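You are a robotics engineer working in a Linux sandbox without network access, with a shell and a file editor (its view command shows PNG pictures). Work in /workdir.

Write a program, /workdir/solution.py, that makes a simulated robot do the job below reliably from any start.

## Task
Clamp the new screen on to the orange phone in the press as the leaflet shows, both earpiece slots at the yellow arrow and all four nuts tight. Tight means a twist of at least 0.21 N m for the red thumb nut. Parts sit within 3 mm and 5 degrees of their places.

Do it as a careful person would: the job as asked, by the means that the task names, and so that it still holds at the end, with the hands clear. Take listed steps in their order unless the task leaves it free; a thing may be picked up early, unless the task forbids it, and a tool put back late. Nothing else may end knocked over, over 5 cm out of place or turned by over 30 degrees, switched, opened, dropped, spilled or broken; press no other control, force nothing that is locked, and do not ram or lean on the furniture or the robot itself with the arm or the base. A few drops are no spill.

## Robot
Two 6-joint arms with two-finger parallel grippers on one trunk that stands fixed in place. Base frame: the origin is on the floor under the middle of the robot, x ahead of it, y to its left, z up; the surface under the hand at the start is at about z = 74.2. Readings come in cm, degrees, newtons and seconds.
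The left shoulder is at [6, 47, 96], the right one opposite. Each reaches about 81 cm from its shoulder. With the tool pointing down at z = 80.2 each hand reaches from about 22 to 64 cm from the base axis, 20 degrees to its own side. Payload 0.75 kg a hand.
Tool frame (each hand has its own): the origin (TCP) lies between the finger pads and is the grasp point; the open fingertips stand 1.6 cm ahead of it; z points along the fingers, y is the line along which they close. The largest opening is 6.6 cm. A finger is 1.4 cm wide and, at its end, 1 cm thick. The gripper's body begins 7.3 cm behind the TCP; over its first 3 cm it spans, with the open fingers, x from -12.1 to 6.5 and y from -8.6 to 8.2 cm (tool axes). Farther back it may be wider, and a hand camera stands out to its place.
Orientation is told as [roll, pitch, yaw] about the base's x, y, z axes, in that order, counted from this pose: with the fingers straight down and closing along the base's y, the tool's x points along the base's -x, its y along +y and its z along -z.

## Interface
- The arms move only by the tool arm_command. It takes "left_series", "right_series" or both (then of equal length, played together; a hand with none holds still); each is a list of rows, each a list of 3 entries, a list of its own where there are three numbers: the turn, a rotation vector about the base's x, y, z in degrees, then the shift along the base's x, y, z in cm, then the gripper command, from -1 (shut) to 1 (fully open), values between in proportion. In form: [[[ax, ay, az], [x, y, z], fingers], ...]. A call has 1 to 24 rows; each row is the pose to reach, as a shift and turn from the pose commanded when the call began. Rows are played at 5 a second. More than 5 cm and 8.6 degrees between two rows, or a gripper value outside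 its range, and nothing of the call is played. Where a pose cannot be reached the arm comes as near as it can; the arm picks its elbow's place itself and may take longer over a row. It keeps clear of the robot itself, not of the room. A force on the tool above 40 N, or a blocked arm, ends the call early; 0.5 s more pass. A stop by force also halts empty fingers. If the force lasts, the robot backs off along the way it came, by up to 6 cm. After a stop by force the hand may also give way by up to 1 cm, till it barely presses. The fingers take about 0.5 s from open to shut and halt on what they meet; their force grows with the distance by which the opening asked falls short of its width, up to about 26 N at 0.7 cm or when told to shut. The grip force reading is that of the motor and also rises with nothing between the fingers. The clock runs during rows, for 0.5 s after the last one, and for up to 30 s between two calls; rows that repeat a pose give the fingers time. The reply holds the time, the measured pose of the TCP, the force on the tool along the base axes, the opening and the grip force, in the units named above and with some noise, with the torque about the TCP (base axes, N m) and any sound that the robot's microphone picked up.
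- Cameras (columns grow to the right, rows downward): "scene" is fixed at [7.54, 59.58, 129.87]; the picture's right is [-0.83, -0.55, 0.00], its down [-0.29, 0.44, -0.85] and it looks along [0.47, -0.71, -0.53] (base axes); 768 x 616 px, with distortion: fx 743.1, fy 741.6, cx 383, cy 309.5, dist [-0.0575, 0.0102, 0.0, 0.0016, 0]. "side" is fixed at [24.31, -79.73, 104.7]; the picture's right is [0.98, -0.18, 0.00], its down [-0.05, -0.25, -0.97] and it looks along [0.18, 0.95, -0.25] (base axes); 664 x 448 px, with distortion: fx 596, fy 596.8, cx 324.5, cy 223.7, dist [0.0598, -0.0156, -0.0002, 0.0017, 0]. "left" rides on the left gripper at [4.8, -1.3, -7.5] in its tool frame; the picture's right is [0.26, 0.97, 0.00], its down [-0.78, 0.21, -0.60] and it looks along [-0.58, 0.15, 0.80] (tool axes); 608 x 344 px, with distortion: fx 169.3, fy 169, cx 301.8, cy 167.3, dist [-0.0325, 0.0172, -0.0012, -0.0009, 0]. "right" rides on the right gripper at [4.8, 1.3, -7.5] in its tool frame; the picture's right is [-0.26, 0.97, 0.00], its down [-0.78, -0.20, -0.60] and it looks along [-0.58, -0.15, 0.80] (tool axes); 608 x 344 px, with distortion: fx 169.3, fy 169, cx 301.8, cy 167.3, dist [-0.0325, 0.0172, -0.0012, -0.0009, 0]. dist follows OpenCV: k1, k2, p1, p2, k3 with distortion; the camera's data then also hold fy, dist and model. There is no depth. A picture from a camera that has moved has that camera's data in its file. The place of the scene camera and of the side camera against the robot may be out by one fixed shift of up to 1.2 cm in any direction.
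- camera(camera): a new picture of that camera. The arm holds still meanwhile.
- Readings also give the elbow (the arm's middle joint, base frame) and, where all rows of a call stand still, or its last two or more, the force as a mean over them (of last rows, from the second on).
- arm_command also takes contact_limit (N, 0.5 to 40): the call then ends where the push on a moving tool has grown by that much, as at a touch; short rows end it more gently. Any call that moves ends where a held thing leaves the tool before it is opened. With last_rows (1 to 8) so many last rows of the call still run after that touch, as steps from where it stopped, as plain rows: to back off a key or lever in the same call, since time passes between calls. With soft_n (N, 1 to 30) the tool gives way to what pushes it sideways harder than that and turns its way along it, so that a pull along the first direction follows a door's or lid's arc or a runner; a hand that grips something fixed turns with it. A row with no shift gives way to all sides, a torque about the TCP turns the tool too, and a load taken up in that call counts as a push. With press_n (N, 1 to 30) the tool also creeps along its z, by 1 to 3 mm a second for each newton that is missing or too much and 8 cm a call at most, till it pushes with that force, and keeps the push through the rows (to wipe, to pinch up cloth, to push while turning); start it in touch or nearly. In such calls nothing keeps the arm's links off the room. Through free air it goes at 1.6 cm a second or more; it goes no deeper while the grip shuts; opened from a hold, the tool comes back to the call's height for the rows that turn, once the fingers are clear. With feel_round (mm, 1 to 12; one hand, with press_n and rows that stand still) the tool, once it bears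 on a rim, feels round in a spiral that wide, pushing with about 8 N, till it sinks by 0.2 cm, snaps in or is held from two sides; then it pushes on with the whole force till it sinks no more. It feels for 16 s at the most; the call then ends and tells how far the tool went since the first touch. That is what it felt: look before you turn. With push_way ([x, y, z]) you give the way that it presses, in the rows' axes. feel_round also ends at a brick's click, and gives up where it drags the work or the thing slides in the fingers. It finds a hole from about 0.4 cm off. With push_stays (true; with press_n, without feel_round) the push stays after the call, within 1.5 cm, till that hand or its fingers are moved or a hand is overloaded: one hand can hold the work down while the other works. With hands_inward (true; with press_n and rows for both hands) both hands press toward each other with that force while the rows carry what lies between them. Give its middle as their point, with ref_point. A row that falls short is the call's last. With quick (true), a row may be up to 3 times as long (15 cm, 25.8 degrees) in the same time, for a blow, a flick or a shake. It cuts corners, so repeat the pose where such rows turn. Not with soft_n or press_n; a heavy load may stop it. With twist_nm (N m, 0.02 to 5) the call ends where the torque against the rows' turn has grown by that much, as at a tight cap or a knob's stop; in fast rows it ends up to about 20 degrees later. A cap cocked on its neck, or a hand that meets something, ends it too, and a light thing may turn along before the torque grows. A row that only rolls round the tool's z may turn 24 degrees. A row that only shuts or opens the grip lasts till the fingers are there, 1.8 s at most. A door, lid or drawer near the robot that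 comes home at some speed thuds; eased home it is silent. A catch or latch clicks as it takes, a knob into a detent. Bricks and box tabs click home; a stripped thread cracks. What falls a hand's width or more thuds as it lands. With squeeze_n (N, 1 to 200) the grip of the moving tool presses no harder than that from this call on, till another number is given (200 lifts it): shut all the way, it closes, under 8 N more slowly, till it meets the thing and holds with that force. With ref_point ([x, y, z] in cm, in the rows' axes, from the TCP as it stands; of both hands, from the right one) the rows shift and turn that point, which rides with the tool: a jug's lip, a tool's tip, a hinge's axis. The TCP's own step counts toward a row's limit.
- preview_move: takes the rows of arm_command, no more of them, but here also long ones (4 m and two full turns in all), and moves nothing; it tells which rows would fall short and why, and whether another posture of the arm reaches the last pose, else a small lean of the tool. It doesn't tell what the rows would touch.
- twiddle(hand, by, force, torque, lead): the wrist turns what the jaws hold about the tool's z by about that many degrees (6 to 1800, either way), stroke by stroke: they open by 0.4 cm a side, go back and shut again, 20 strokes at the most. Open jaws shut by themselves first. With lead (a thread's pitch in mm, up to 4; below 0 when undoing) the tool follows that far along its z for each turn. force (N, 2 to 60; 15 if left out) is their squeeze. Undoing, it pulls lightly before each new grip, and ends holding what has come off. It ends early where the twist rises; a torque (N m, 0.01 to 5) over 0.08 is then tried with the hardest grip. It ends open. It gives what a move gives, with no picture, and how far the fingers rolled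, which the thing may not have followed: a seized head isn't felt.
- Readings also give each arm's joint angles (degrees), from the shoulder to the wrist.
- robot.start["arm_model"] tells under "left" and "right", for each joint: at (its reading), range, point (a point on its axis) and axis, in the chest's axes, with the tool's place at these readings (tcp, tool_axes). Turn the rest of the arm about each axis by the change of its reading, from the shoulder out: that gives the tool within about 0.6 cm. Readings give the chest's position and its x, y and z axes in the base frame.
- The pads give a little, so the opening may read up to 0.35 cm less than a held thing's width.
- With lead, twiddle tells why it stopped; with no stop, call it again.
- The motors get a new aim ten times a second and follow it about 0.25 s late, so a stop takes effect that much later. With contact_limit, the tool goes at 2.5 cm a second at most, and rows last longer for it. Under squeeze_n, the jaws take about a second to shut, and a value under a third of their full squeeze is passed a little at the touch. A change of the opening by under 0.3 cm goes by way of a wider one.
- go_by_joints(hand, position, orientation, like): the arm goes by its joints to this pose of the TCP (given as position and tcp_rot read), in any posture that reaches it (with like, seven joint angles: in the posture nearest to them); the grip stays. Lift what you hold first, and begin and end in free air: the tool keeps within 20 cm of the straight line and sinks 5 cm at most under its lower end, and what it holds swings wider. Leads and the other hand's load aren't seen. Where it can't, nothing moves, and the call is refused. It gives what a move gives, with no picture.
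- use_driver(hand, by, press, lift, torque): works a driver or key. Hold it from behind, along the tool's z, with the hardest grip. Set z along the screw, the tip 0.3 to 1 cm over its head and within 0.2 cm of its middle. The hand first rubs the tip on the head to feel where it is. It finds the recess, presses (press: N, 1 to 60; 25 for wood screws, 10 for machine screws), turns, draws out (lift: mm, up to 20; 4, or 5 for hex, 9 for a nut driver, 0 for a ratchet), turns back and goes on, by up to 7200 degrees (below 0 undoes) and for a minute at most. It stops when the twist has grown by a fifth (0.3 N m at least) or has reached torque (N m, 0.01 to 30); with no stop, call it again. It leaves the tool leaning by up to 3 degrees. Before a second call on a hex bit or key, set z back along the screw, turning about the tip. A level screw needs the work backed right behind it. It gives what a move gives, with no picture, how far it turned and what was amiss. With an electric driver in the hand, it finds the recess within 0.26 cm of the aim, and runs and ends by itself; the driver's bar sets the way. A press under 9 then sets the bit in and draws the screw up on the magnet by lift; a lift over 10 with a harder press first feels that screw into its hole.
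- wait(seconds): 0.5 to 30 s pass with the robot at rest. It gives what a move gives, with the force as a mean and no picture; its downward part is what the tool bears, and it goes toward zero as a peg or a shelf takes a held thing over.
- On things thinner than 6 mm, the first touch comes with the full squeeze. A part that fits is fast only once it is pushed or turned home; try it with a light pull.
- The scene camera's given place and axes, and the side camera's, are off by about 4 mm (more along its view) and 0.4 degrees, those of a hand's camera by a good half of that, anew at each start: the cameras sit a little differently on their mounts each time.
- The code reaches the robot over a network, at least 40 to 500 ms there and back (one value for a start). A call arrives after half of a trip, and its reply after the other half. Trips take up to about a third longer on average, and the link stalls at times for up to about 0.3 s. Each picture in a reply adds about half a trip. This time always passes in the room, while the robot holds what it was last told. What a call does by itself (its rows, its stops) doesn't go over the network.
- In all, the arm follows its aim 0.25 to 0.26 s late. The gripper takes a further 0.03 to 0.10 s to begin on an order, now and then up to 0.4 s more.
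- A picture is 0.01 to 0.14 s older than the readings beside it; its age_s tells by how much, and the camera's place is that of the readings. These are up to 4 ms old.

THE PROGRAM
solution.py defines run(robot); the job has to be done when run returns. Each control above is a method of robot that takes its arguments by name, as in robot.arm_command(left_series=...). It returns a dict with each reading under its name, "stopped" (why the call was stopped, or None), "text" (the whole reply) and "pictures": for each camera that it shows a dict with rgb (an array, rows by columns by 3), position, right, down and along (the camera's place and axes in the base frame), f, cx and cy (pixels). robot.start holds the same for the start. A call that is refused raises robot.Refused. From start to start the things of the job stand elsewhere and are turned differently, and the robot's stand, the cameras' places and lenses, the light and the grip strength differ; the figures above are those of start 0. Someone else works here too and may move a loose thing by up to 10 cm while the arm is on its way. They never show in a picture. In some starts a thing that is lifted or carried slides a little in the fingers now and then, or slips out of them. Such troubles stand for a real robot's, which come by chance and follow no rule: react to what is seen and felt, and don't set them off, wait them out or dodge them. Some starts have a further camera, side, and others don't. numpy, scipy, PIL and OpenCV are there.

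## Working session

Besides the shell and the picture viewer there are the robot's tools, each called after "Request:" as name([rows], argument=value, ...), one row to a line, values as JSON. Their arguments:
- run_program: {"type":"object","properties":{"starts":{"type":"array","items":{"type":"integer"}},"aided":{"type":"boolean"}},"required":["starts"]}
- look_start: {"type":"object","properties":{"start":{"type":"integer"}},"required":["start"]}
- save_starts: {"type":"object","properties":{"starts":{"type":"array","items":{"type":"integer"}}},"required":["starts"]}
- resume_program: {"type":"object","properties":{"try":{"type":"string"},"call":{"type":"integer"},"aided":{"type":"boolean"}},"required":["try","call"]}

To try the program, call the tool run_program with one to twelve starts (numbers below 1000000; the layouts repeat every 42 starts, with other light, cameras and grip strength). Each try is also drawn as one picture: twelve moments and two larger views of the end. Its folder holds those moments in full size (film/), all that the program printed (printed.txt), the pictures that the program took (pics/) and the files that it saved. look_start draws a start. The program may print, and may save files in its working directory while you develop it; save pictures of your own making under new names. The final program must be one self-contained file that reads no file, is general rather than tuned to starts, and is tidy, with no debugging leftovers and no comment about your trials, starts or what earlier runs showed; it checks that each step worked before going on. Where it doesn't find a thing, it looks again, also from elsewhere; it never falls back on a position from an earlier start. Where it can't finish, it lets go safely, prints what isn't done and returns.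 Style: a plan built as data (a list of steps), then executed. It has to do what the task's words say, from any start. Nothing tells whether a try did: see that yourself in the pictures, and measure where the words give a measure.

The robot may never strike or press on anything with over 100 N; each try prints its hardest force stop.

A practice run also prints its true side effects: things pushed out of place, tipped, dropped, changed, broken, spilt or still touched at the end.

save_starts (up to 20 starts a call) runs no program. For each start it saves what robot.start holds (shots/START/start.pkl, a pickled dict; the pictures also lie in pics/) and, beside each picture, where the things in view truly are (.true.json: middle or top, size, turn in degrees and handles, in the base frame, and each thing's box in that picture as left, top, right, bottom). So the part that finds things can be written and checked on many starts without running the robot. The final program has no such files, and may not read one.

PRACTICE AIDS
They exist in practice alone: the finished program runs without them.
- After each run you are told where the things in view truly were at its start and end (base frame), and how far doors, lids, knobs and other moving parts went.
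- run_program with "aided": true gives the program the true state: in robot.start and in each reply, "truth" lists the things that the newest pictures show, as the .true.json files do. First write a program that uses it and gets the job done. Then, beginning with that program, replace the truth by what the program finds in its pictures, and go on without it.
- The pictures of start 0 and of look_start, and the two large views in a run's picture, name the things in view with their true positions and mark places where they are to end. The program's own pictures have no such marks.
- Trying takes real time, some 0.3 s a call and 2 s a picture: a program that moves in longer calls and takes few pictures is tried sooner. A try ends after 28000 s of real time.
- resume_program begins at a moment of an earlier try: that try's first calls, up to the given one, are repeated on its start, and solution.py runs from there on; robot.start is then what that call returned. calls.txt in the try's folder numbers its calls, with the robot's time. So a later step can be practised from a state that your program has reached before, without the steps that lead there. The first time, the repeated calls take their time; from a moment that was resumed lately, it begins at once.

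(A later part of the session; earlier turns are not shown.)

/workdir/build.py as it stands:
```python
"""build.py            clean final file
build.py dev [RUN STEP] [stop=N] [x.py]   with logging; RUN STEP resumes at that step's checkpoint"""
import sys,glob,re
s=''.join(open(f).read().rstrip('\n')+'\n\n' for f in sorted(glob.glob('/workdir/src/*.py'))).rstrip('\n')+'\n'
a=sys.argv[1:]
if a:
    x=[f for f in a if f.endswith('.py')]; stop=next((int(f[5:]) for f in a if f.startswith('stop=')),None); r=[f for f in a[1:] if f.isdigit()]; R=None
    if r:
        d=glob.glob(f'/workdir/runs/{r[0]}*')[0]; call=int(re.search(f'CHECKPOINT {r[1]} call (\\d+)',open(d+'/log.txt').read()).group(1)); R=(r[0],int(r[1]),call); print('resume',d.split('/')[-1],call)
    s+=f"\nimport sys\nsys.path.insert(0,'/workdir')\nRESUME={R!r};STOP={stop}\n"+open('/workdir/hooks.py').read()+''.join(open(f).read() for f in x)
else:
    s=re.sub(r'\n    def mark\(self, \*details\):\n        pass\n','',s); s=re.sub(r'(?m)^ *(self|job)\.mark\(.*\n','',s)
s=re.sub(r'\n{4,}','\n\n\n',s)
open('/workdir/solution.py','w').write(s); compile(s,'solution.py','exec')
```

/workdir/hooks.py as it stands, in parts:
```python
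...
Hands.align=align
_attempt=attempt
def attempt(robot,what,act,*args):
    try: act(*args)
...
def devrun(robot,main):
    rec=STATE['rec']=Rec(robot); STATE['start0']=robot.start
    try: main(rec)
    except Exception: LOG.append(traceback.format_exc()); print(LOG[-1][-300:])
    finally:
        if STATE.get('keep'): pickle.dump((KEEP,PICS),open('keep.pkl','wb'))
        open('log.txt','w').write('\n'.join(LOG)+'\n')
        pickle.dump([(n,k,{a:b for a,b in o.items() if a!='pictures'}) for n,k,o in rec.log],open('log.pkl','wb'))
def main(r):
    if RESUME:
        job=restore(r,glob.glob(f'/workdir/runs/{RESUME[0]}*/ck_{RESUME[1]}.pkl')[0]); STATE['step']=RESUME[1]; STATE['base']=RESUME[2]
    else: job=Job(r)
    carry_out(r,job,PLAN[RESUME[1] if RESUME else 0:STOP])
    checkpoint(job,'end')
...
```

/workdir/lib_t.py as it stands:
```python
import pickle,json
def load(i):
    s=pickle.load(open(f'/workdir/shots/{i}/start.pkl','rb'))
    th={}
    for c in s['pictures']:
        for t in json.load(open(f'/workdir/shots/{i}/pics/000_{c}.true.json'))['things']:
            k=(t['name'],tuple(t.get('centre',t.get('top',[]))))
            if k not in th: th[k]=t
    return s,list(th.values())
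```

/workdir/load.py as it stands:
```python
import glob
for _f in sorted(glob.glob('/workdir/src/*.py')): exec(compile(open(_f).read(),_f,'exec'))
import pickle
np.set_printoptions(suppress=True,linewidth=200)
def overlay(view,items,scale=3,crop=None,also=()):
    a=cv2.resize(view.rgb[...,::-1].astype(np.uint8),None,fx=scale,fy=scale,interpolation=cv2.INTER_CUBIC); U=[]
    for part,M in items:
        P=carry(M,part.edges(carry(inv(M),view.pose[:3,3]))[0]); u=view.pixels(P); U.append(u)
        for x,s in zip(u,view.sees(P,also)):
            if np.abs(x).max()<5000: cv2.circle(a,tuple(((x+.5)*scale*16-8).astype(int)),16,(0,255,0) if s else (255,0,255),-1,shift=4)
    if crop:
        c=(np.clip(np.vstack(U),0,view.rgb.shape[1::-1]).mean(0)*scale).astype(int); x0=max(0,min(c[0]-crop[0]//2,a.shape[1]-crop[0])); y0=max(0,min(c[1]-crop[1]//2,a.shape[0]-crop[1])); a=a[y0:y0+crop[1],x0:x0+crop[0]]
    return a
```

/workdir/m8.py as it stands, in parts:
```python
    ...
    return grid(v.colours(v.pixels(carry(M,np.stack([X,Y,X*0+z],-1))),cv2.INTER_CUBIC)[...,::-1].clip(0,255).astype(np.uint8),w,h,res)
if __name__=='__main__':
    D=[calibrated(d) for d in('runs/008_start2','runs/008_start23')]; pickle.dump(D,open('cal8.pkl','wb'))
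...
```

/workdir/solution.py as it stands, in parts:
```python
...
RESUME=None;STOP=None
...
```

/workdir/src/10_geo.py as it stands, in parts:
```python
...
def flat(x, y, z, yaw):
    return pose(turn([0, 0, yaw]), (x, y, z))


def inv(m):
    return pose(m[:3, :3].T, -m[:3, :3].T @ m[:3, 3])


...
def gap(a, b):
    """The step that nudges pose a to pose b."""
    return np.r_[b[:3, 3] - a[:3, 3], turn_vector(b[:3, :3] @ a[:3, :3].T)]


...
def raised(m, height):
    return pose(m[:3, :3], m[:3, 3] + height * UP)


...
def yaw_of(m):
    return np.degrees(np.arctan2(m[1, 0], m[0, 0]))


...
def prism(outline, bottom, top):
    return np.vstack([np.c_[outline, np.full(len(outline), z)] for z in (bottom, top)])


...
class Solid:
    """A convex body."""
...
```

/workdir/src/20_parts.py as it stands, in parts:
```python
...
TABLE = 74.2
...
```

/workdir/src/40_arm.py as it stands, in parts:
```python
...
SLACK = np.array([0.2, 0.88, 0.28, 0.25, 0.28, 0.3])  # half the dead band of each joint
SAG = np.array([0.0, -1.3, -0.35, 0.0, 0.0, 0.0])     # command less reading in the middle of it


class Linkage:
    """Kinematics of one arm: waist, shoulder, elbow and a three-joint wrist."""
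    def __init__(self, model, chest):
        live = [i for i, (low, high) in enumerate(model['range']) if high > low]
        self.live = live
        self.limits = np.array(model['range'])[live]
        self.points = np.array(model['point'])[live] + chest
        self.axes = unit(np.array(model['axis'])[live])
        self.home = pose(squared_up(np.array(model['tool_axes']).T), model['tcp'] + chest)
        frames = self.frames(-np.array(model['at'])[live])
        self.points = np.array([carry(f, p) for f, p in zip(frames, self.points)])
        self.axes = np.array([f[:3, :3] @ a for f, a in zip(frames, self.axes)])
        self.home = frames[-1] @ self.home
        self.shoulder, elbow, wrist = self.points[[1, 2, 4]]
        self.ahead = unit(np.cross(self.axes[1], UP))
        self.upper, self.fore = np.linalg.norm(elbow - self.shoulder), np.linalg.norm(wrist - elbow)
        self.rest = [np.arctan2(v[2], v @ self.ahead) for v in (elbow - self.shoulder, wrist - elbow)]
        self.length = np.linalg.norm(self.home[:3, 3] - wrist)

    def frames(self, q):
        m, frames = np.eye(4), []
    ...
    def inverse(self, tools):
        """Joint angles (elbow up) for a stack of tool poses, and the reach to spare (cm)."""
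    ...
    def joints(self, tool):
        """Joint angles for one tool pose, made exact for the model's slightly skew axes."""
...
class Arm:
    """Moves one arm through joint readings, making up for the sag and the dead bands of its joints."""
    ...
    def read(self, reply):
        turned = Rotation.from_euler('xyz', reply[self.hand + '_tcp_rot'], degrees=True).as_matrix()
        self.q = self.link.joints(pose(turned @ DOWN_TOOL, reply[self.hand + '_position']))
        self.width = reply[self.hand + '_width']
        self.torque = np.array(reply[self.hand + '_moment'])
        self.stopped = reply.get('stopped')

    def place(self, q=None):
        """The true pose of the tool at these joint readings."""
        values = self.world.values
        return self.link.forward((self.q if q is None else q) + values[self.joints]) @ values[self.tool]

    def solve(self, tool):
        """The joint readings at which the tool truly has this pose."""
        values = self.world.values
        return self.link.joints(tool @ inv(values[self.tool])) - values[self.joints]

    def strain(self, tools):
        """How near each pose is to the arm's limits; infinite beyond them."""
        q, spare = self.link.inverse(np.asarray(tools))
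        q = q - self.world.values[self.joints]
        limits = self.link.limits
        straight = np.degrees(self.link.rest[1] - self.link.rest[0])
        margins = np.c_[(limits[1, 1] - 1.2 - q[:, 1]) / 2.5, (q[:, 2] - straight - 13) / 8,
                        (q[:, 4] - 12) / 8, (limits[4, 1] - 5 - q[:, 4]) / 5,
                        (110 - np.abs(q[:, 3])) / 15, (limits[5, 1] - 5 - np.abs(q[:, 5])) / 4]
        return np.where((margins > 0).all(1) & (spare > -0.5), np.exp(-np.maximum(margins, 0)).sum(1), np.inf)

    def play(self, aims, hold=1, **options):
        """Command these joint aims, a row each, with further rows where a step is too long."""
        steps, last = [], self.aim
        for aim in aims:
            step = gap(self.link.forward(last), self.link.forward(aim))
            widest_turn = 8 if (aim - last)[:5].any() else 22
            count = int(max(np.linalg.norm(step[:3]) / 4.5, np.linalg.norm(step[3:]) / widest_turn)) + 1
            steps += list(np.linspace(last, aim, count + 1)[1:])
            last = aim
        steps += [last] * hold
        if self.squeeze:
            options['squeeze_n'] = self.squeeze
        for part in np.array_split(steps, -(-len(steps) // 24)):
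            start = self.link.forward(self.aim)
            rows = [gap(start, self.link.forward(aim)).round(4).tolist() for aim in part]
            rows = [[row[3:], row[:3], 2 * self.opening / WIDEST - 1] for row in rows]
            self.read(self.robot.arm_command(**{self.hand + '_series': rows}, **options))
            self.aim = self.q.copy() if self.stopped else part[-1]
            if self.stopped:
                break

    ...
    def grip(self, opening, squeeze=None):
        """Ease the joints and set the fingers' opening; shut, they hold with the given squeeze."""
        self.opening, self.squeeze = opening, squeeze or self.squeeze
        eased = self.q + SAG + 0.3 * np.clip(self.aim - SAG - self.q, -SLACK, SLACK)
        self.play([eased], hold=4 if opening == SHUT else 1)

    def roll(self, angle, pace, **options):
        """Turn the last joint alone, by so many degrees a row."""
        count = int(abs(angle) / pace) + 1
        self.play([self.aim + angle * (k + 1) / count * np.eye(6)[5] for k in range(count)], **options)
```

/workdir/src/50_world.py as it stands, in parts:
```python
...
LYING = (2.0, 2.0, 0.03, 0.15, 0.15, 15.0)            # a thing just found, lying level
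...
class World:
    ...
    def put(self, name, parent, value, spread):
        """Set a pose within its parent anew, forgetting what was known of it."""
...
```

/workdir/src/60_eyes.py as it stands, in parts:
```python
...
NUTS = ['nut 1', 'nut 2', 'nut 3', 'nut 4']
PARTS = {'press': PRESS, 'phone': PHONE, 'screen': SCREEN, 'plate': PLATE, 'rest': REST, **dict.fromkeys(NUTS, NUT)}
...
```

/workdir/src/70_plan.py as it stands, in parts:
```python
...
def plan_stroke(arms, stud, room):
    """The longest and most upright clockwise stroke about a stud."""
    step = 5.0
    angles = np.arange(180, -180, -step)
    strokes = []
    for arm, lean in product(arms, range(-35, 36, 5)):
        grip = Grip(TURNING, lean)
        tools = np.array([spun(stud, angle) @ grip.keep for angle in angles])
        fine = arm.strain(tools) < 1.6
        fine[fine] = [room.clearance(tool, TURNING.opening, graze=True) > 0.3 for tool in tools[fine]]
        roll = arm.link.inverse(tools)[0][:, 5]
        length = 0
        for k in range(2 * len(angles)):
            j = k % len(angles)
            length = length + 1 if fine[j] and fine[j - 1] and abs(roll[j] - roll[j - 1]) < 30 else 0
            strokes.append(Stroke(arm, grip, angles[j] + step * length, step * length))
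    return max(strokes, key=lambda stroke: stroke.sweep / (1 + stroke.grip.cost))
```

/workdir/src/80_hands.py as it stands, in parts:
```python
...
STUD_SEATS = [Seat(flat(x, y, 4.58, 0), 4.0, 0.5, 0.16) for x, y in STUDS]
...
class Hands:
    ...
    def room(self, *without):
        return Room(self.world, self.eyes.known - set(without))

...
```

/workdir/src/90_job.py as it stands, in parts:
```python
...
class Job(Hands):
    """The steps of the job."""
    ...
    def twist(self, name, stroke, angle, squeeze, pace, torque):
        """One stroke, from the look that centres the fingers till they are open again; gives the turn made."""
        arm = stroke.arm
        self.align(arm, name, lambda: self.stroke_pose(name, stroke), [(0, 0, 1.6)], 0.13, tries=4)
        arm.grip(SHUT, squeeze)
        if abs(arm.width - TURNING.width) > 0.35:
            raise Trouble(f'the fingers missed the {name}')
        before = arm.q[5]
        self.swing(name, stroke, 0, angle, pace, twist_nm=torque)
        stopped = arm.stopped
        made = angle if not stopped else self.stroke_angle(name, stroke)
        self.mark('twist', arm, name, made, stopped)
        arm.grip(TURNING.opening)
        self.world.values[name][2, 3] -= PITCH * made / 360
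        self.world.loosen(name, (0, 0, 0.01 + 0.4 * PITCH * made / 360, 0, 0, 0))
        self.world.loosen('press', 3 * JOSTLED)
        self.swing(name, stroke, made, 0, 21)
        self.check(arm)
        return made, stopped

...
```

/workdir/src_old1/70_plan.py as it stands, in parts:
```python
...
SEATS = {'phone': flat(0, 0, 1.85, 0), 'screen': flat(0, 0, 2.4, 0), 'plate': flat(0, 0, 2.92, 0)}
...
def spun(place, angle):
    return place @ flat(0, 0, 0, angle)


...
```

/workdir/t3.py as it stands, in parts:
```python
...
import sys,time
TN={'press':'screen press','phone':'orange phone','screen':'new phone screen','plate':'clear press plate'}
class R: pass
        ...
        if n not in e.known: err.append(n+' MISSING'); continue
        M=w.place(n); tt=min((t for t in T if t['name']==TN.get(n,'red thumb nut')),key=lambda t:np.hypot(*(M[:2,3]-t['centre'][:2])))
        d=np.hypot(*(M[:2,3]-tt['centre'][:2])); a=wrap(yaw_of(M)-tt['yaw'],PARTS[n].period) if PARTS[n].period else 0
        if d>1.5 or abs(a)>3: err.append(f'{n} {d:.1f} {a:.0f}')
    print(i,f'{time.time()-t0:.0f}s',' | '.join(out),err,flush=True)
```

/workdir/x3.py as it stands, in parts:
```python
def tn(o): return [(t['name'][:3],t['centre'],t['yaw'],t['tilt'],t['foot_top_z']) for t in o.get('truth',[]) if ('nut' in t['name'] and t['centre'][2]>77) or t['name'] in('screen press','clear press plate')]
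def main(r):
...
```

```bash
cd /workdir; cp -r src src_old2; python - <<'E'
import re
def sub(f,a,b):
    s=open(f).read(); assert s.count(a)==1,(f,a,s.count(a)); open(f,'w').write(s.replace(a,b))
f='src/40_arm.py'
sub(f,"""        self.length = np.linalg.norm(self.home[:3, 3] - wrist)
""","""        self.length = np.linalg.norm(self.home[:3, 3] - wrist)
        self.roll = np.eye(6)[5] * np.sign(self.axes[5] @ self.home[:3, 2])  # a turn about the tool's z
""")
sub(f,"""SAG = np.array([0.0, -1.3, -0.35, 0.0, 0.0, 0.0])     # command less reading in the middle of it
""","""SAG = np.array([0.0, -1.3, -0.35, 0.0, 0.0, 0.0])     # command less reading in the middle of it
STRAIGHTEST = 25.0                                    # with the elbow read below this, the arm is unruly
FOLD = np.array([0, -0.5, 1, 0, -0.5, 0])             # bends the elbow and draws the hand straight in
""")
sub(f,"""        return self.link.joints(tool @ inv(values[self.tool])) - values[self.joints]
""","""        q = self.link.joints(tool @ inv(values[self.tool])) - values[self.joints]
        return q + FOLD * max(0.0, STRAIGHTEST - q[2])
""")
sub(f,"""        straight = np.degrees(self.link.rest[1] - self.link.rest[0])
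        margins = np.c_[(limits[1, 1] - 1.2 - q[:, 1]) / 2.5, (q[:, 2] - straight - 13) / 8,
""","""        margins = np.c_[(limits[1, 1] - 1.2 - q[:, 1]) / 2.5, (q[:, 2] - STRAIGHTEST - 2) / 7,
""")
sub(f,"""        return np.where((margins > 0).all(1) & (spare > -0.5), np.exp(-np.maximum(margins, 0)).sum(1), np.inf)
""","""        strain = np.exp(-np.maximum(margins, 0)) @ (1, 3, 1, 1, 1, 1)
        return np.where((margins > 0).all(1) & (spare > -0.5), strain, np.inf)
""")
sub(f,"""            count = int(max(np.linalg.norm(step[:3]) / 4.5, np.linalg.norm(step[3:]) / widest_turn)) + 1
""","""            turning = max(np.linalg.norm(step[3:]), abs(aim[5] - last[5]) * (abs(aim[5] - last[5]) > 90))
            count = int(max(np.linalg.norm(step[:3]) / 4.5, turning / widest_turn)) + 1
""")
sub(f,"""        \"\"\"Turn the last joint alone, by so many degrees a row.\"\"\"""","""        \"\"\"Turn the tool about its z with the last joint alone, by so many degrees a row.\"\"\"""")
sub(f,"""* np.eye(6)[5] for k in range(count)]""","""* self.link.roll for k in range(count)]""")
f='src/70_plan.py'
sub(f,"fine = arm.strain(tools) < 1.6","fine = (arm.strain(tools) < 2.0) & (arm.link.inverse(tools)[0][:, 2] - arm.world.values[arm.joints][2] > 37)")
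f='src/90_job.py'
sub(f,"        before = arm.q[5]\n","")
E
cat > t4.py <<'E'
from load import *
from lib_t import load
import sys,time
TN={'press':'screen press','phone':'orange phone','screen':'new phone screen','plate':'clear press plate'}
class R: pass
def setup(i):
    s,T=load(i); r=R(); r.start=s; job=Job(r); w=job.world
    for n,tn in TN.items():
        t=[t for t in T if t['name']==tn][0]; w.put(n,None,flat(*t['centre'][:2],t['foot_top_z'][0],t['yaw']),LYING)
    for n,t in zip(NUTS,[t for t in T if t['name']=='red thumb nut']): w.put(n,None,flat(*t['centre'][:2],TABLE,0),LYING)
    w.put('rest',None,raised(w.place('screen'),-1.2),LYING); job.eyes.known=set(PARTS)
    job.mat=Solid(prism(job.room().points[:-1,:2],TABLE-1,TABLE+9))
    return job
def desc(leg,place): 
    g=leg.grip; q=leg.arm.solve(spun(place,leg.twin)@g.take)
    return f'{leg.arm.hand[0]}{g.lean}'+(f's{yaw_of(g.take@inv(g.keep)):.0f}' if abs(yaw_of(g.take@inv(g.keep)))>1 else '')+('E' if g.hold.spins==(90,) else '')+(f'/{abs(np.degrees(np.arcsin(g.take[2,1]))):.0f}' if abs(g.take[2,1])>.01 else '')+(f'e{q[2]:.0f}' if q[2]<40 else '')
if __name__=='__main__':
  for i in (range(int(sys.argv[1]),42,2) if len(sys.argv)==2 else map(int,sys.argv[1:])):
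    job=setup(i); w=job.world; out=f'{i:2d}'; t0=time.time(); A=list(job.arms.values())
    def route(names,seat):
        c,leg,rel,n=min((job.route(n,seat) for n in names),key=lambda r:r[0])
        return n,('XXXX' if c==np.inf else f'{desc(leg,w.place(n))} {c:.1f}'+'>'*rel)
    for n in('phone','screen','plate'):
        out+=' |'+route([n],SEATS[n])[1]; w.put(n,'press',SEATS[n].place,LYING)
    left=list(NUTS); out+=' ||'
    for s in STUD_SEATS:
        n,d=route(left,s); left.remove(n); w.put(n,'press',raised(s.place,-.6),LYING)
        s=plan_stroke(A,w.place(n),job.room(n)); out+=f' {d} [{s.arm.hand[0]}{s.grip.lean}/{s.sweep:.0f}]'
    print(out,f'{time.time()-t0:.0f}s',flush=True)
E
(python t4.py 0 > a.txt & python t4.py 1 > b.txt; wait); sort -n a.txt b.txt
```

```text
 0 |l20 0.9 |l20 1.1 |r30s-30 3.8 || r0 0.0 [r0/335] r0 0.1 [l0/335] r10 0.3 [r-10/140] r15 0.7 [r0/335] 10s
 1 |l0 0.0 |l5 0.1 |l30 1.9 || l15 0.6 [l0/335] l20 1.1 [l0/335] r25 1.3 [l0/335] l-35 2.6 [l0/335] 11s
 2 |l5 0.1 |l5/4 1.6 |r20 0.9 || r0 0.0 [r0/335] r5 0.2 [l0/335] r20 0.8 [l0/335] r0 0.0 [r0/335] 10s
 3 |l15 0.8 |l10 2.8> |l40s40 5.8 || r15 0.5 [r-20/125] r15 0.6 [l0/335] r30 2.0 [l-10/120] r0 0.0 [r0/335] 8s
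 4 |l0 0.1 |l5 0.6 |l30s10 2.7 || r5 0.1 [r0/335] r15 0.6 [l0/335] r25 1.3 [l0/335] r5 0.2 [l0/335] 11s
 5 |l0 0.1 |l0/8 3.4 |l-40s30 6.0 || l20 0.9 [l-15/105] r35 2.4 [l0/335] r0 2.7> [l0/335] r15 0.4 [l0/335] 13s
 6 |l0 0.0 |l0 0.0 |l25E 2.4 || r20 0.8 [l-10/135] l20 0.8 [l0/335] r35 2.6 [l0/335] r5 0.1 [l0/335] 10s
 7 |l0 0.0 |l0 0.1 |l25E 2.8 || r15 0.5 [l-10/120] r25 1.6 [l0/335] r35 2.6 [l0/335] r5 0.1 [l0/335] 10s
 8 |l0 0.0 |l0 0.0 |l20 0.9 || r15 0.7 [l0/335] r30 1.6 [l0/335] r5 2.6> [l0/335] r25 1.3 [l0/335] 10s
 9 |l0 0.0 |l0 0.0 |l25s10 2.0 || l10 0.2 [l0/335] l25 1.2 [l-5/170] r10 0.3 [l0/335] r15 3.1> [l0/335] 9s
10 |l10 0.5 |l10 0.7 |r35s-10 3.5 || r0 0.1 [r0/335] r5 0.2 [l0/335] r20 0.8 [l-10/130] r0 0.0 [r0/335] 11s
11 |l0 0.1 |l0 0.2 |l35s30 4.5 || l30 1.7 [l-20/105] r35 2.6 [l0/335] r20 3.4> [l0/335] r35 2.4 [l0/335] 14s
12 |l0 0.0 |l5 0.1 |l20E 2.3 || r15 0.5 [l0/335] l20 1.1 [l0/335] r-35 2.6 [l0/335] r10 0.3 [l0/335] 10s
13 |l5 0.2 |l0 1.1 |l35s10 3.7 || r10 0.2 [r-5/165] r15 0.5 [l0/335] r-25 1.5 [l0/335] r5 0.1 [r0/335] 10s
14 |l0 0.1 |l0 0.0 |l30s30 4.3 || l10 0.3 [l0/335] l15 0.7 [l0/335] r5 2.4> [l-5/150] r-35 3.0 [l0/335] 12s
15 |l5 0.1 |l5 0.1 |l30s20 3.9 || r10 0.4 [r-15/125] r15 0.6 [l0/335] r30 1.9 [l0/335] r15 0.5 [r0/335] 9s
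16 |l0 0.1 |l0 0.1 |r30s-10 2.5 || r15 0.5 [r-15/120] r20 0.8 [l0/335] r-30 2.1 [l0/335] r0 0.1 [l0/335] 9s
17 |l5 0.1 |l0 0.2 |l30s20 3.8 || r15 0.5 [r-15/115] r20 1.1 [l0/335] r35 2.3 [l0/335] r5 0.1 [l0/335] 8s
18 |l5 0.1 |l5 0.1 |l25E 2.6 || r5 0.2 [r0/335] r10 0.3 [l0/335] r25 1.2 [l0/335] r0 0.0 [r0/335] 9s
19 |l0 0.0 |l0 0.0 |l15 0.6 || l20 0.8 [l0/335] r35 2.2 [l0/335] r0 2.1> [l0/335] r15 0.5 [l0/335] 11s
20 |l-10 0.9 |l15 0.6 |r25 1.7 || r0 0.0 [r0/335] r10 0.2 [l0/335] r15 0.7 [l-15/130] r5 0.1 [r0/335] 8s
21 |l15 1.1 |l15/4e38 2.9 |r20 1.2 || r35 2.3 [l-20/115] r5 0.1 [r0/335] r20 0.8 [l0/335] r20 0.8 [r-20/95] 9s
22 |l0 0.1 |l0 0.1 |l35s10 3.6 || r20 0.8 [l-15/130] l20 0.8 [l0/335] r35 2.6 [l0/335] r5 0.1 [l0/335] 10s
23 |l0 0.1 |l0 0.1 |r30 2.3 || r0 0.1 [r0/335] r10 0.2 [l0/335] r20 0.8 [l0/335] r10 0.2 [l0/335] 10s
24 |l5 0.1 |l15 2.6> |l35s30 4.5 || r20 0.8 [r-20/80] r25 1.2 [l0/335] r-35 3.1 [l0/335] r15 0.5 [r0/335] 11s
25 |l0 0.0 |l5 0.3 |l35s30 4.5 || r35 2.4 [l-15/120] r35 2.4 [l0/335] r20 3.4> [l0/335] r25 1.3 [l0/335] 10s
26 |l5 0.1 |l5 0.8 |r30s-10 2.6 || r15 0.7 [r-20/100] r25 1.3 [l0/335] r0 2.8> [l0/335] r5 0.1 [l0/335] 9s
27 |l20 1.5 |l30s8/4 4.8 |r35s-40 4.9 || r5 0.1 [l0/335] r5 0.1 [r0/335] r0 0.0 [r0/335] r15 0.7 [r-20/105] 8s
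28 |l20 1.3 |l15/12e37 6.8 |r25s-10 2.4 || r0 0.0 [r0/335] r5 0.1 [l0/335] r15 0.5 [r-15/115] r10 0.3 [r0/335] 8s
29 |l25 1.4 |l10 3.8> |r-40E 5.1 || r25 1.3 [r-30/55] r30 1.9 [l0/335] r-45 4.7 [l-20/85] r10 0.3 [r-10/130] 8s
30 |l0 0.0 |l0 0.0 |l20 1.3 || l20 0.8 [l0/335] r25 1.3 [l0/335] r15 0.6 [l0/340] l-30 2.1 [l0/335] 10s
31 |l0 0.0 |l0 0.0 |r25E 3.0 || r10 0.4 [r-15/125] r20 1.1 [l0/335] r35 2.3 [l0/335] r5 0.1 [l0/335] 9s
32 |l5 0.1 |l0 0.1 |l15 0.8 || l5 0.2 [l0/335] l15 0.7 [l0/335] l-30 1.9 [l0/335] r25 1.2 [l0/335] 9s
33 |l5 0.1 |l0 0.1 |l35s30 4.6 || r35 2.5 [l-20/100] l35 3.1 [l0/335] r10 3.8> [l0/335] r20 0.8 [l0/335] 11s
34 |l10 0.3 |l20/4e40 4.7> |r30s-30 4.0 || r5 0.1 [r0/335] r5 0.2 [l0/335] r20 0.9 [l0/335] r5 0.1 [r0/335] 7s
35 |l0 0.3 |l0 0.3 |r35s-10 3.4 || r10 0.4 [r-15/130] r5 0.1 [l0/335] r20 0.9 [l0/335] r5 0.1 [r0/335] 7s
36 |l0 0.1 |l0 0.0 |r35s-10 3.3 || r10 0.3 [r-10/125] r20 0.8 [l0/335] r-30 1.9 [l0/335] r0 0.0 [l0/335] 7s
37 |l0 0.0 |l10 0.5 |l35s10 3.4 || l20 0.8 [l-10/135] r30 1.7 [l0/335] r5 2.6> [l0/335] r10 0.3 [l0/335] 8s
38 |l25 1.6 |l25/4 3.5 |r25 1.3 || r0 0.0 [r0/335] r0 0.1 [r0/335] r15 0.5 [r-15/115] r5 0.1 [r0/335] 8s
39 |l30 2.6 |XXXX |r20 1.1 || r15 0.6 [r-20/110] r25 1.2 [l0/335] r-35 2.8 [l-25/45] r5 0.1 [r0/335] 7s
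40 |l0 0.0 |l15e36 1.8 |l30s30 4.3 || l20 0.8 [l-10/145] r10 2.6> [l0/335] r5 2.7> [l0/335] r25 1.1 [l0/335] 13s
41 |l10 0.4 |l10 0.6 |r25 1.6 || r0 0.0 [r0/335] r0 0.0 [l0/335] r10 0.3 [l-5/165] r5 0.1 [r0/335] 9s
```

```bash
cd /workdir; python - <<'E'
def sub(f,a,b):
    s=open(f).read(); assert s.count(a)==1,(f,a,s.count(a)); open(f,'w').write(s.replace(a,b))
sub('build.py',"r=[f for f in a[1:] if f.isdigit()]","r=[f for f in a[1:] if f[0].isdigit()]")
sub('build.py',"d=glob.glob(f'/workdir/runs/{r[0]}*')[0];","d=glob.glob(f'/workdir/runs/{r[0]}*')[0]; r[0]=d.split('/')[-1];")
sub('hooks.py',"glob.glob(f'/workdir/runs/{RESUME[0]}*/ck_{RESUME[1]}.pkl')[0]","f'/workdir/runs/{RESUME[0]}/ck_{RESUME[1]}.pkl'")
s=open('hooks.py').read()
s=s.replace("_attempt=attempt\n","""_settle=Arm.settle
SETTLES=[]
def settle(s,goal,*a,**k):
    q0=s.q.copy(); aim0=s.aim.copy(); q=s.solve(goal); r=_settle(s,goal,*a,**k); SETTLES.append((s.hand,q0,aim0,q,s.q.copy(),s.aim.copy(),gap(goal,s.place()),s.holds)); return r
Arm.settle=settle
_attempt=attempt
""").replace("        open('log.txt','w')","        pickle.dump(SETTLES,open('settles.pkl','wb'))\n        open('log.txt','w')")
open('hooks.py','w').write(s)
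E
python build.py dev 018_start2 5
```

```text
resume 018_start2 201
```

Request:
resume_program(try="018_start2", call=201)

```text
start 2: the program ran to its end; ended at 951 s after 319 calls; force stops 1, the hardest at 40 N; side effects: none; picture: runs/019_start2/film.png
truly, at the start (base frame, cm): screen press middle [38.7, -0.6, 76.5], turned -90.0 degrees; orange phone middle [39.9, 15.2, 74.6], turned 175.0 degrees; new phone screen middle [57.5, 17.3, 75.6], turned 67.0 degrees; clear press plate middle [55.5, -7.5, 76.0], turned -104.0 degrees; red thumb nut middle [34.5, -13.2, 75.0], turned -44.0 degrees; red thumb nut middle [41.0, -25.7, 75.0], turned 171.0 degrees; red thumb nut middle [44.5, -15.0, 75.0], turned 139.0 degrees; red thumb nut middle [50.6, -24.3, 75.0], turned 116.0 degrees; screen rest middle [57.5, 17.3, 74.8], turned -113.0 degrees; new port board middle [39.0, 42.0, 75.6], turned 0.0 degrees; board rest middle [39.0, 42.0, 74.8], turned -90.0 degrees
truly, at the end (base frame, cm): screen press middle [37.7, -0.8, 76.5], turned -88.0 degrees; orange phone middle [37.6, -0.8, 76.4], turned -88.0 degrees; new phone screen middle [37.6, -0.8, 76.8], turned -87.0 degrees; clear press plate middle [37.7, -0.8, 78.9], turned -87.0 degrees; red thumb nut middle [41.9, 4.4, 79.2], turned 16.0 degrees; red thumb nut middle [33.1, 4.1, 79.0], turned 89.0 degrees; red thumb nut middle [42.2, -5.6, 79.1], turned 4.0 degrees; red thumb nut middle [33.4, -5.9, 79.0], turned -64.0 degrees; new port board middle [39.0, 42.0, 75.6], turned 0.0 degrees; board rest middle [39.0, 42.0, 74.8], turned -90.0 degrees; yellow cloth middle [33.2, -54.7, 75.8]; yellow scrap tray middle [55.5, 42.0, 75.1], turned -90.0 degrees; blue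 tray middle [55.5, -55.5, 75.5], turned -90.0 degrees; screen rest middle [57.5, 17.3, 74.8], turned -113.0 degrees
the right arm was stopped: stopped in row 1 (right hand): th
the nut 1 is not where it was
the right arm was stopped: stopped in row 8 (right hand): th
Done.
```

```bash
cd /workdir; ./lg 019_start2 | cut -c1-200
```

```text
CHECKPOINT 5 call 201 STEP screw a nut on to stud 2 t=348
#0 t=348 route nut 4 [ 42.04 -25.24 74.19] yaw -1 cost 0.25  right lean 10 skew [0. 0. 0.] w 2.65
#9 t=365 down nut 4 miss [ 0.04 -0.05 0.01 -0.21 0.18 0.53] w 4.44 Fz 4.50 tips [0.4 0.41] z -0.00 tilt 0.0
#12 t=369 lifted nut 4 miss [ 0.08 0.07 -0.04 -0.36 0.23 1.27] w 2.53 Fz -6.70 tips [0.35 0.36] z 2.29 tilt 0.1
#19 t=383 hover nut 4 miss [-0.03 0.01 0.5  0.25 0.11 -0.34] w 2.53 Fz 3.50 tips [0.36 0.37] in press [ -5.07 -4.49  5.08 -0.24  0.16 -60.34]
#21 t=385 seated nut 4 miss [-0.05 0.01 -0.03 -0.23 0.45 0.21] w 2.52 Fz 8.30 tips [0.38 0.37] in press [ -5.05 -4.52  4.55 -0.27 -0.45 -59.79]
#24 t=388 left nut 4 miss [0. 0. 0. 0. 0. 0.] w 3.56 Fz -7.00 tips [3.7 3.65] in press [ -5.03 -4.54  4.49 -0.65 -0.58 -60.46]
#24 t=388 stroke left lean 0 sweep 335.00
#38 t=423   twist nut 4 335 z 4.50 Mz 0.11 w 2.54 F [-5. 5. 0.] P [39.23 -0.14] -92.7 
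#46 t=442   twist nut 4 335 z 4.41 Mz 0.04 w 2.56 F [-3. 3. -0.] P [39.23 -0.13] -92.7 
#52 t=458   twist nut 4 335 z 4.30 Mz -0.05 w 2.62 F [-3. 5. -1.] P [39.14 -0.08] -92.9 
  align 0.10 looks 4
#64 t=481   twist nut 4 335 z 4.21 Mz 0.05 w 2.54 F [-2. 4. -0.] P [39.14 -0.05] -92.9 
#72 t=500   twist nut 4 335 z 4.11 Mz 0.08 w 2.51 F [0. 1. 0.] P [39.13 -0.03] -92.9 
#79 t=513   twist nut 4 76 z 4.01 Mz 0.09 w 2.75 F [ 4. -3. -1.] P [39.09 0.01] -93.1 
  align 0.16 looks 3
#88 t=525   twist nut 4 51 z 4.00 Mz 0.01 w 2.56 F [ 5. -6. 0.] P [39.08 0.03] -93.1 
CHECKPOINT 6 call 293 STEP screw a nut on to stud 3 t=530
#92 t=530 route nut 3 [ 35.43 -12.67 74.21] yaw 2 cost 0.84  right lean 20 skew [0. 0. 0.] w 2.65
#103 t=549 down nut 3 miss [-0.  0.1  0.03 0.15 0.2  0.23] w 4.44 Fz 4.50 tips [0.43 0.42] z 0.02 tilt 0.0
#106 t=552 lifted nut 3 miss [ 0.  0.06 0.11 -0.17 0.19 -1.01] w 2.68 Fz -7.00 tips [0.51 0.52] z 1.89 tilt 1.0
#115 t=569 hover nut 3 miss [-0.06 -0.06 0.47 -0.24 -0.3  0.8 ] w 2.68 Fz 3.90 tips [0.55 0.56] in press [ -4.98  4.4  5.05  0.34 -0.18 -14.2 ]
#117 t=571 seated nut 3 miss [-0.03 -0.04 -0.16 0.48 0.29 0.47] w 2.61 Fz 8.20 tips [0.56 0.57] in press [ -5.03  4.41  4.42 -0.38  0.42 -14.53]
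#120 t=574 left nut 3 miss [0. 0. 0. 0. 0. 0.] w 3.62 Fz -7.90 tips [3.23 3.23] in press [ -5.04  4.41  4.46 -0.96  0.57 -14.38]
#120 t=574 stroke left lean 0 sweep 335.00
   v38 left plate FAIL 0.56 38/78 0.00
   v39 left plate FAIL 0.47 27/78 0.00
   v40 left plate FAIL 0.54 33/78 0.00
   v41 left plate FAIL 0.54 34/78 0.00
   v42 left plate FAIL 0.50 30/78 0.00
  align 0.18 looks 4
#138 t=612   twist nut 3 335 z 4.43 Mz 0.12 w 2.52 F [-10. 11.  1.] P [38.91 -0.07] -93.0 
   v43 left plate FAIL 0.47 28/78 0.00
#144 t=627   twist nut 3 335 z 4.32 Mz 0.08 w 2.55 F [ 4. -3. 4.] P [38.77 0.04] -91.9 
   v44 left plate FAIL 0.57 36/78 0.00
#150 t=641   twist nut 3 335 z 4.21 Mz 0.01 w 2.56 F [ 8. -9. 0.] P [38.65 0.13] -91.0 
   v47 left plate FAIL 0.61 37/78 0.00
  align 0.19 looks 4
#162 t=664   twist nut 3 335 z 4.09 Mz 0.03 w 2.71 F [ 3. -3. 1.] P [38.65 0.1 ] -90.9 
CHECKPOINT 7 call 367 STEP screw a nut on to stud 4 t=671
#166 t=671 route nut 1 [ 51.79 -23.75 74.19] yaw -3 cost 0.01  right lean 0 skew [0. 0. 0.] w 2.65
#177 t=689 down nut 1 miss [-0.15 -0.03 -0.27 -0.  0.38 1.22] w 4.44 Fz 4.20 tips [0.13 0.12] z -0.00 tilt 0.0
#180 t=693 lifted nut 1 miss [-0.11 0.02 -0.31 0.23 0.36 1.45] w 2.60 Fz -7.10 tips [0.09 0.07] z 1.94 tilt 0.5
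#182 t=696 TROUBLE screw a nut on to stud 4 : the right arm was stopped: stopped in row 1 (right hand): the held thing left the tool; the commanded pose is now the measur
#186 t=701 route nut 1 [ 51.25 -23.82 74.19] yaw 1 cost 0.01  right lean 0 skew [0. 0. 0.] w 2.65
#195 t=712 down nut 1 miss [ 0.37 -0.14 0.04 0.07 -0.79 -0.29] w 4.40 Fz 3.40 tips [0.39 0.41] z 0.00 tilt 3.9
#198 t=716 lifted nut 1 miss [ 0.35 0.2  0.07 0.58 -2.1 -0.1 ] w 2.56 Fz -7.80 tips [0.42 0.44] z 2.23 tilt 3.3
  align 0.12 looks 5
#212 t=738 hover nut 1 miss [ 0.01 -0.11 0.41 -0.04 -0.07 -0.14] w 2.56 Fz 3.10 tips [0.45 0.45] in press [  5.17  -4.44  4.99  0.09  0.04 -105.14]
#214 t=740 seated nut 1 miss [ 0.01 0.03 0.06 0.22 0.44 -0.22] w 2.53 Fz 6.80 tips [0.47 0.47] in press [  5.01  -4.45  4.63  -0.51  -0.25 -105.21]
#217 t=744 left nut 1 miss [0. 0. 0. 0. 0. 0.] w 3.57 Fz -6.60 tips [3.92 3.86] in press [  5.01  -4.47  4.59  -1.04  -0.08 -105.4 ]
#217 t=744 stroke left lean 0 sweep 335.00
  align 0.07 looks 3
#234 t=780   twist nut 1 335 z 4.59 Mz 0.04 w 2.53 F [-4. 9. -0.] P [38.68 0.2 ] -90.6 
  align 0.22 looks 4
#246 t=803   twist nut 1 335 z 4.49 Mz 0.06 w 2.52 F [-3. 5. 0.] P [38.66 0.21] -90.6 
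#251 t=814   twist nut 1 81 z 4.39 Mz -0.02 w 0.68 F [ 8. -13.  0.] P [38.54 0.29] -91.6 stopped in row 8 (left hand): the held thing left the tool; 
   v79 left press FAIL 0.27 55/388 0.00
   v79 left nut 4 FAIL 0.07 3/50 0.00
   v79 left nut 1 FAIL 0.07 3/50 0.00
#254 t=816 TROUBLE screw a nut on to stud 4 : the nut 1 is not where it was
#258 t=822 stroke right lean 0 sweep 335.00
#273 t=861   twist nut 1 335 z 4.38 Mz 0.08 w 2.76 F [-2. -4. 0.] P [38.56 0.09] -88.2 
#281 t=879   twist nut 1 335 z 4.26 Mz 0.05 w 2.56 F [4. 6. 0.] P [38.56 0.1 ] -88.2 
#289 t=892 TROUBLE screw a nut on to stud 4 : the right arm was stopped: stopped in row 8 (right hand): the force on the tool passed its limit at 40 N (the readings are f
#291 t=895 stroke right lean 0 sweep 335.00
#302 t=916   twist nut 1 335 z 4.15 Mz 0.02 w 2.74 F [-6. -7. 0.] P [38.54 0.07] -88.1 
  align 0.13 looks 4
#313 t=935   twist nut 1 178 z 4.04 Mz 0.09 w 2.55 F [ 8. 11. -1.] P [38.55 0.07] -88.1 
CHECKPOINT 8 call 518 STEP take the hands away t=942
CHECKPOINT end call 520
```

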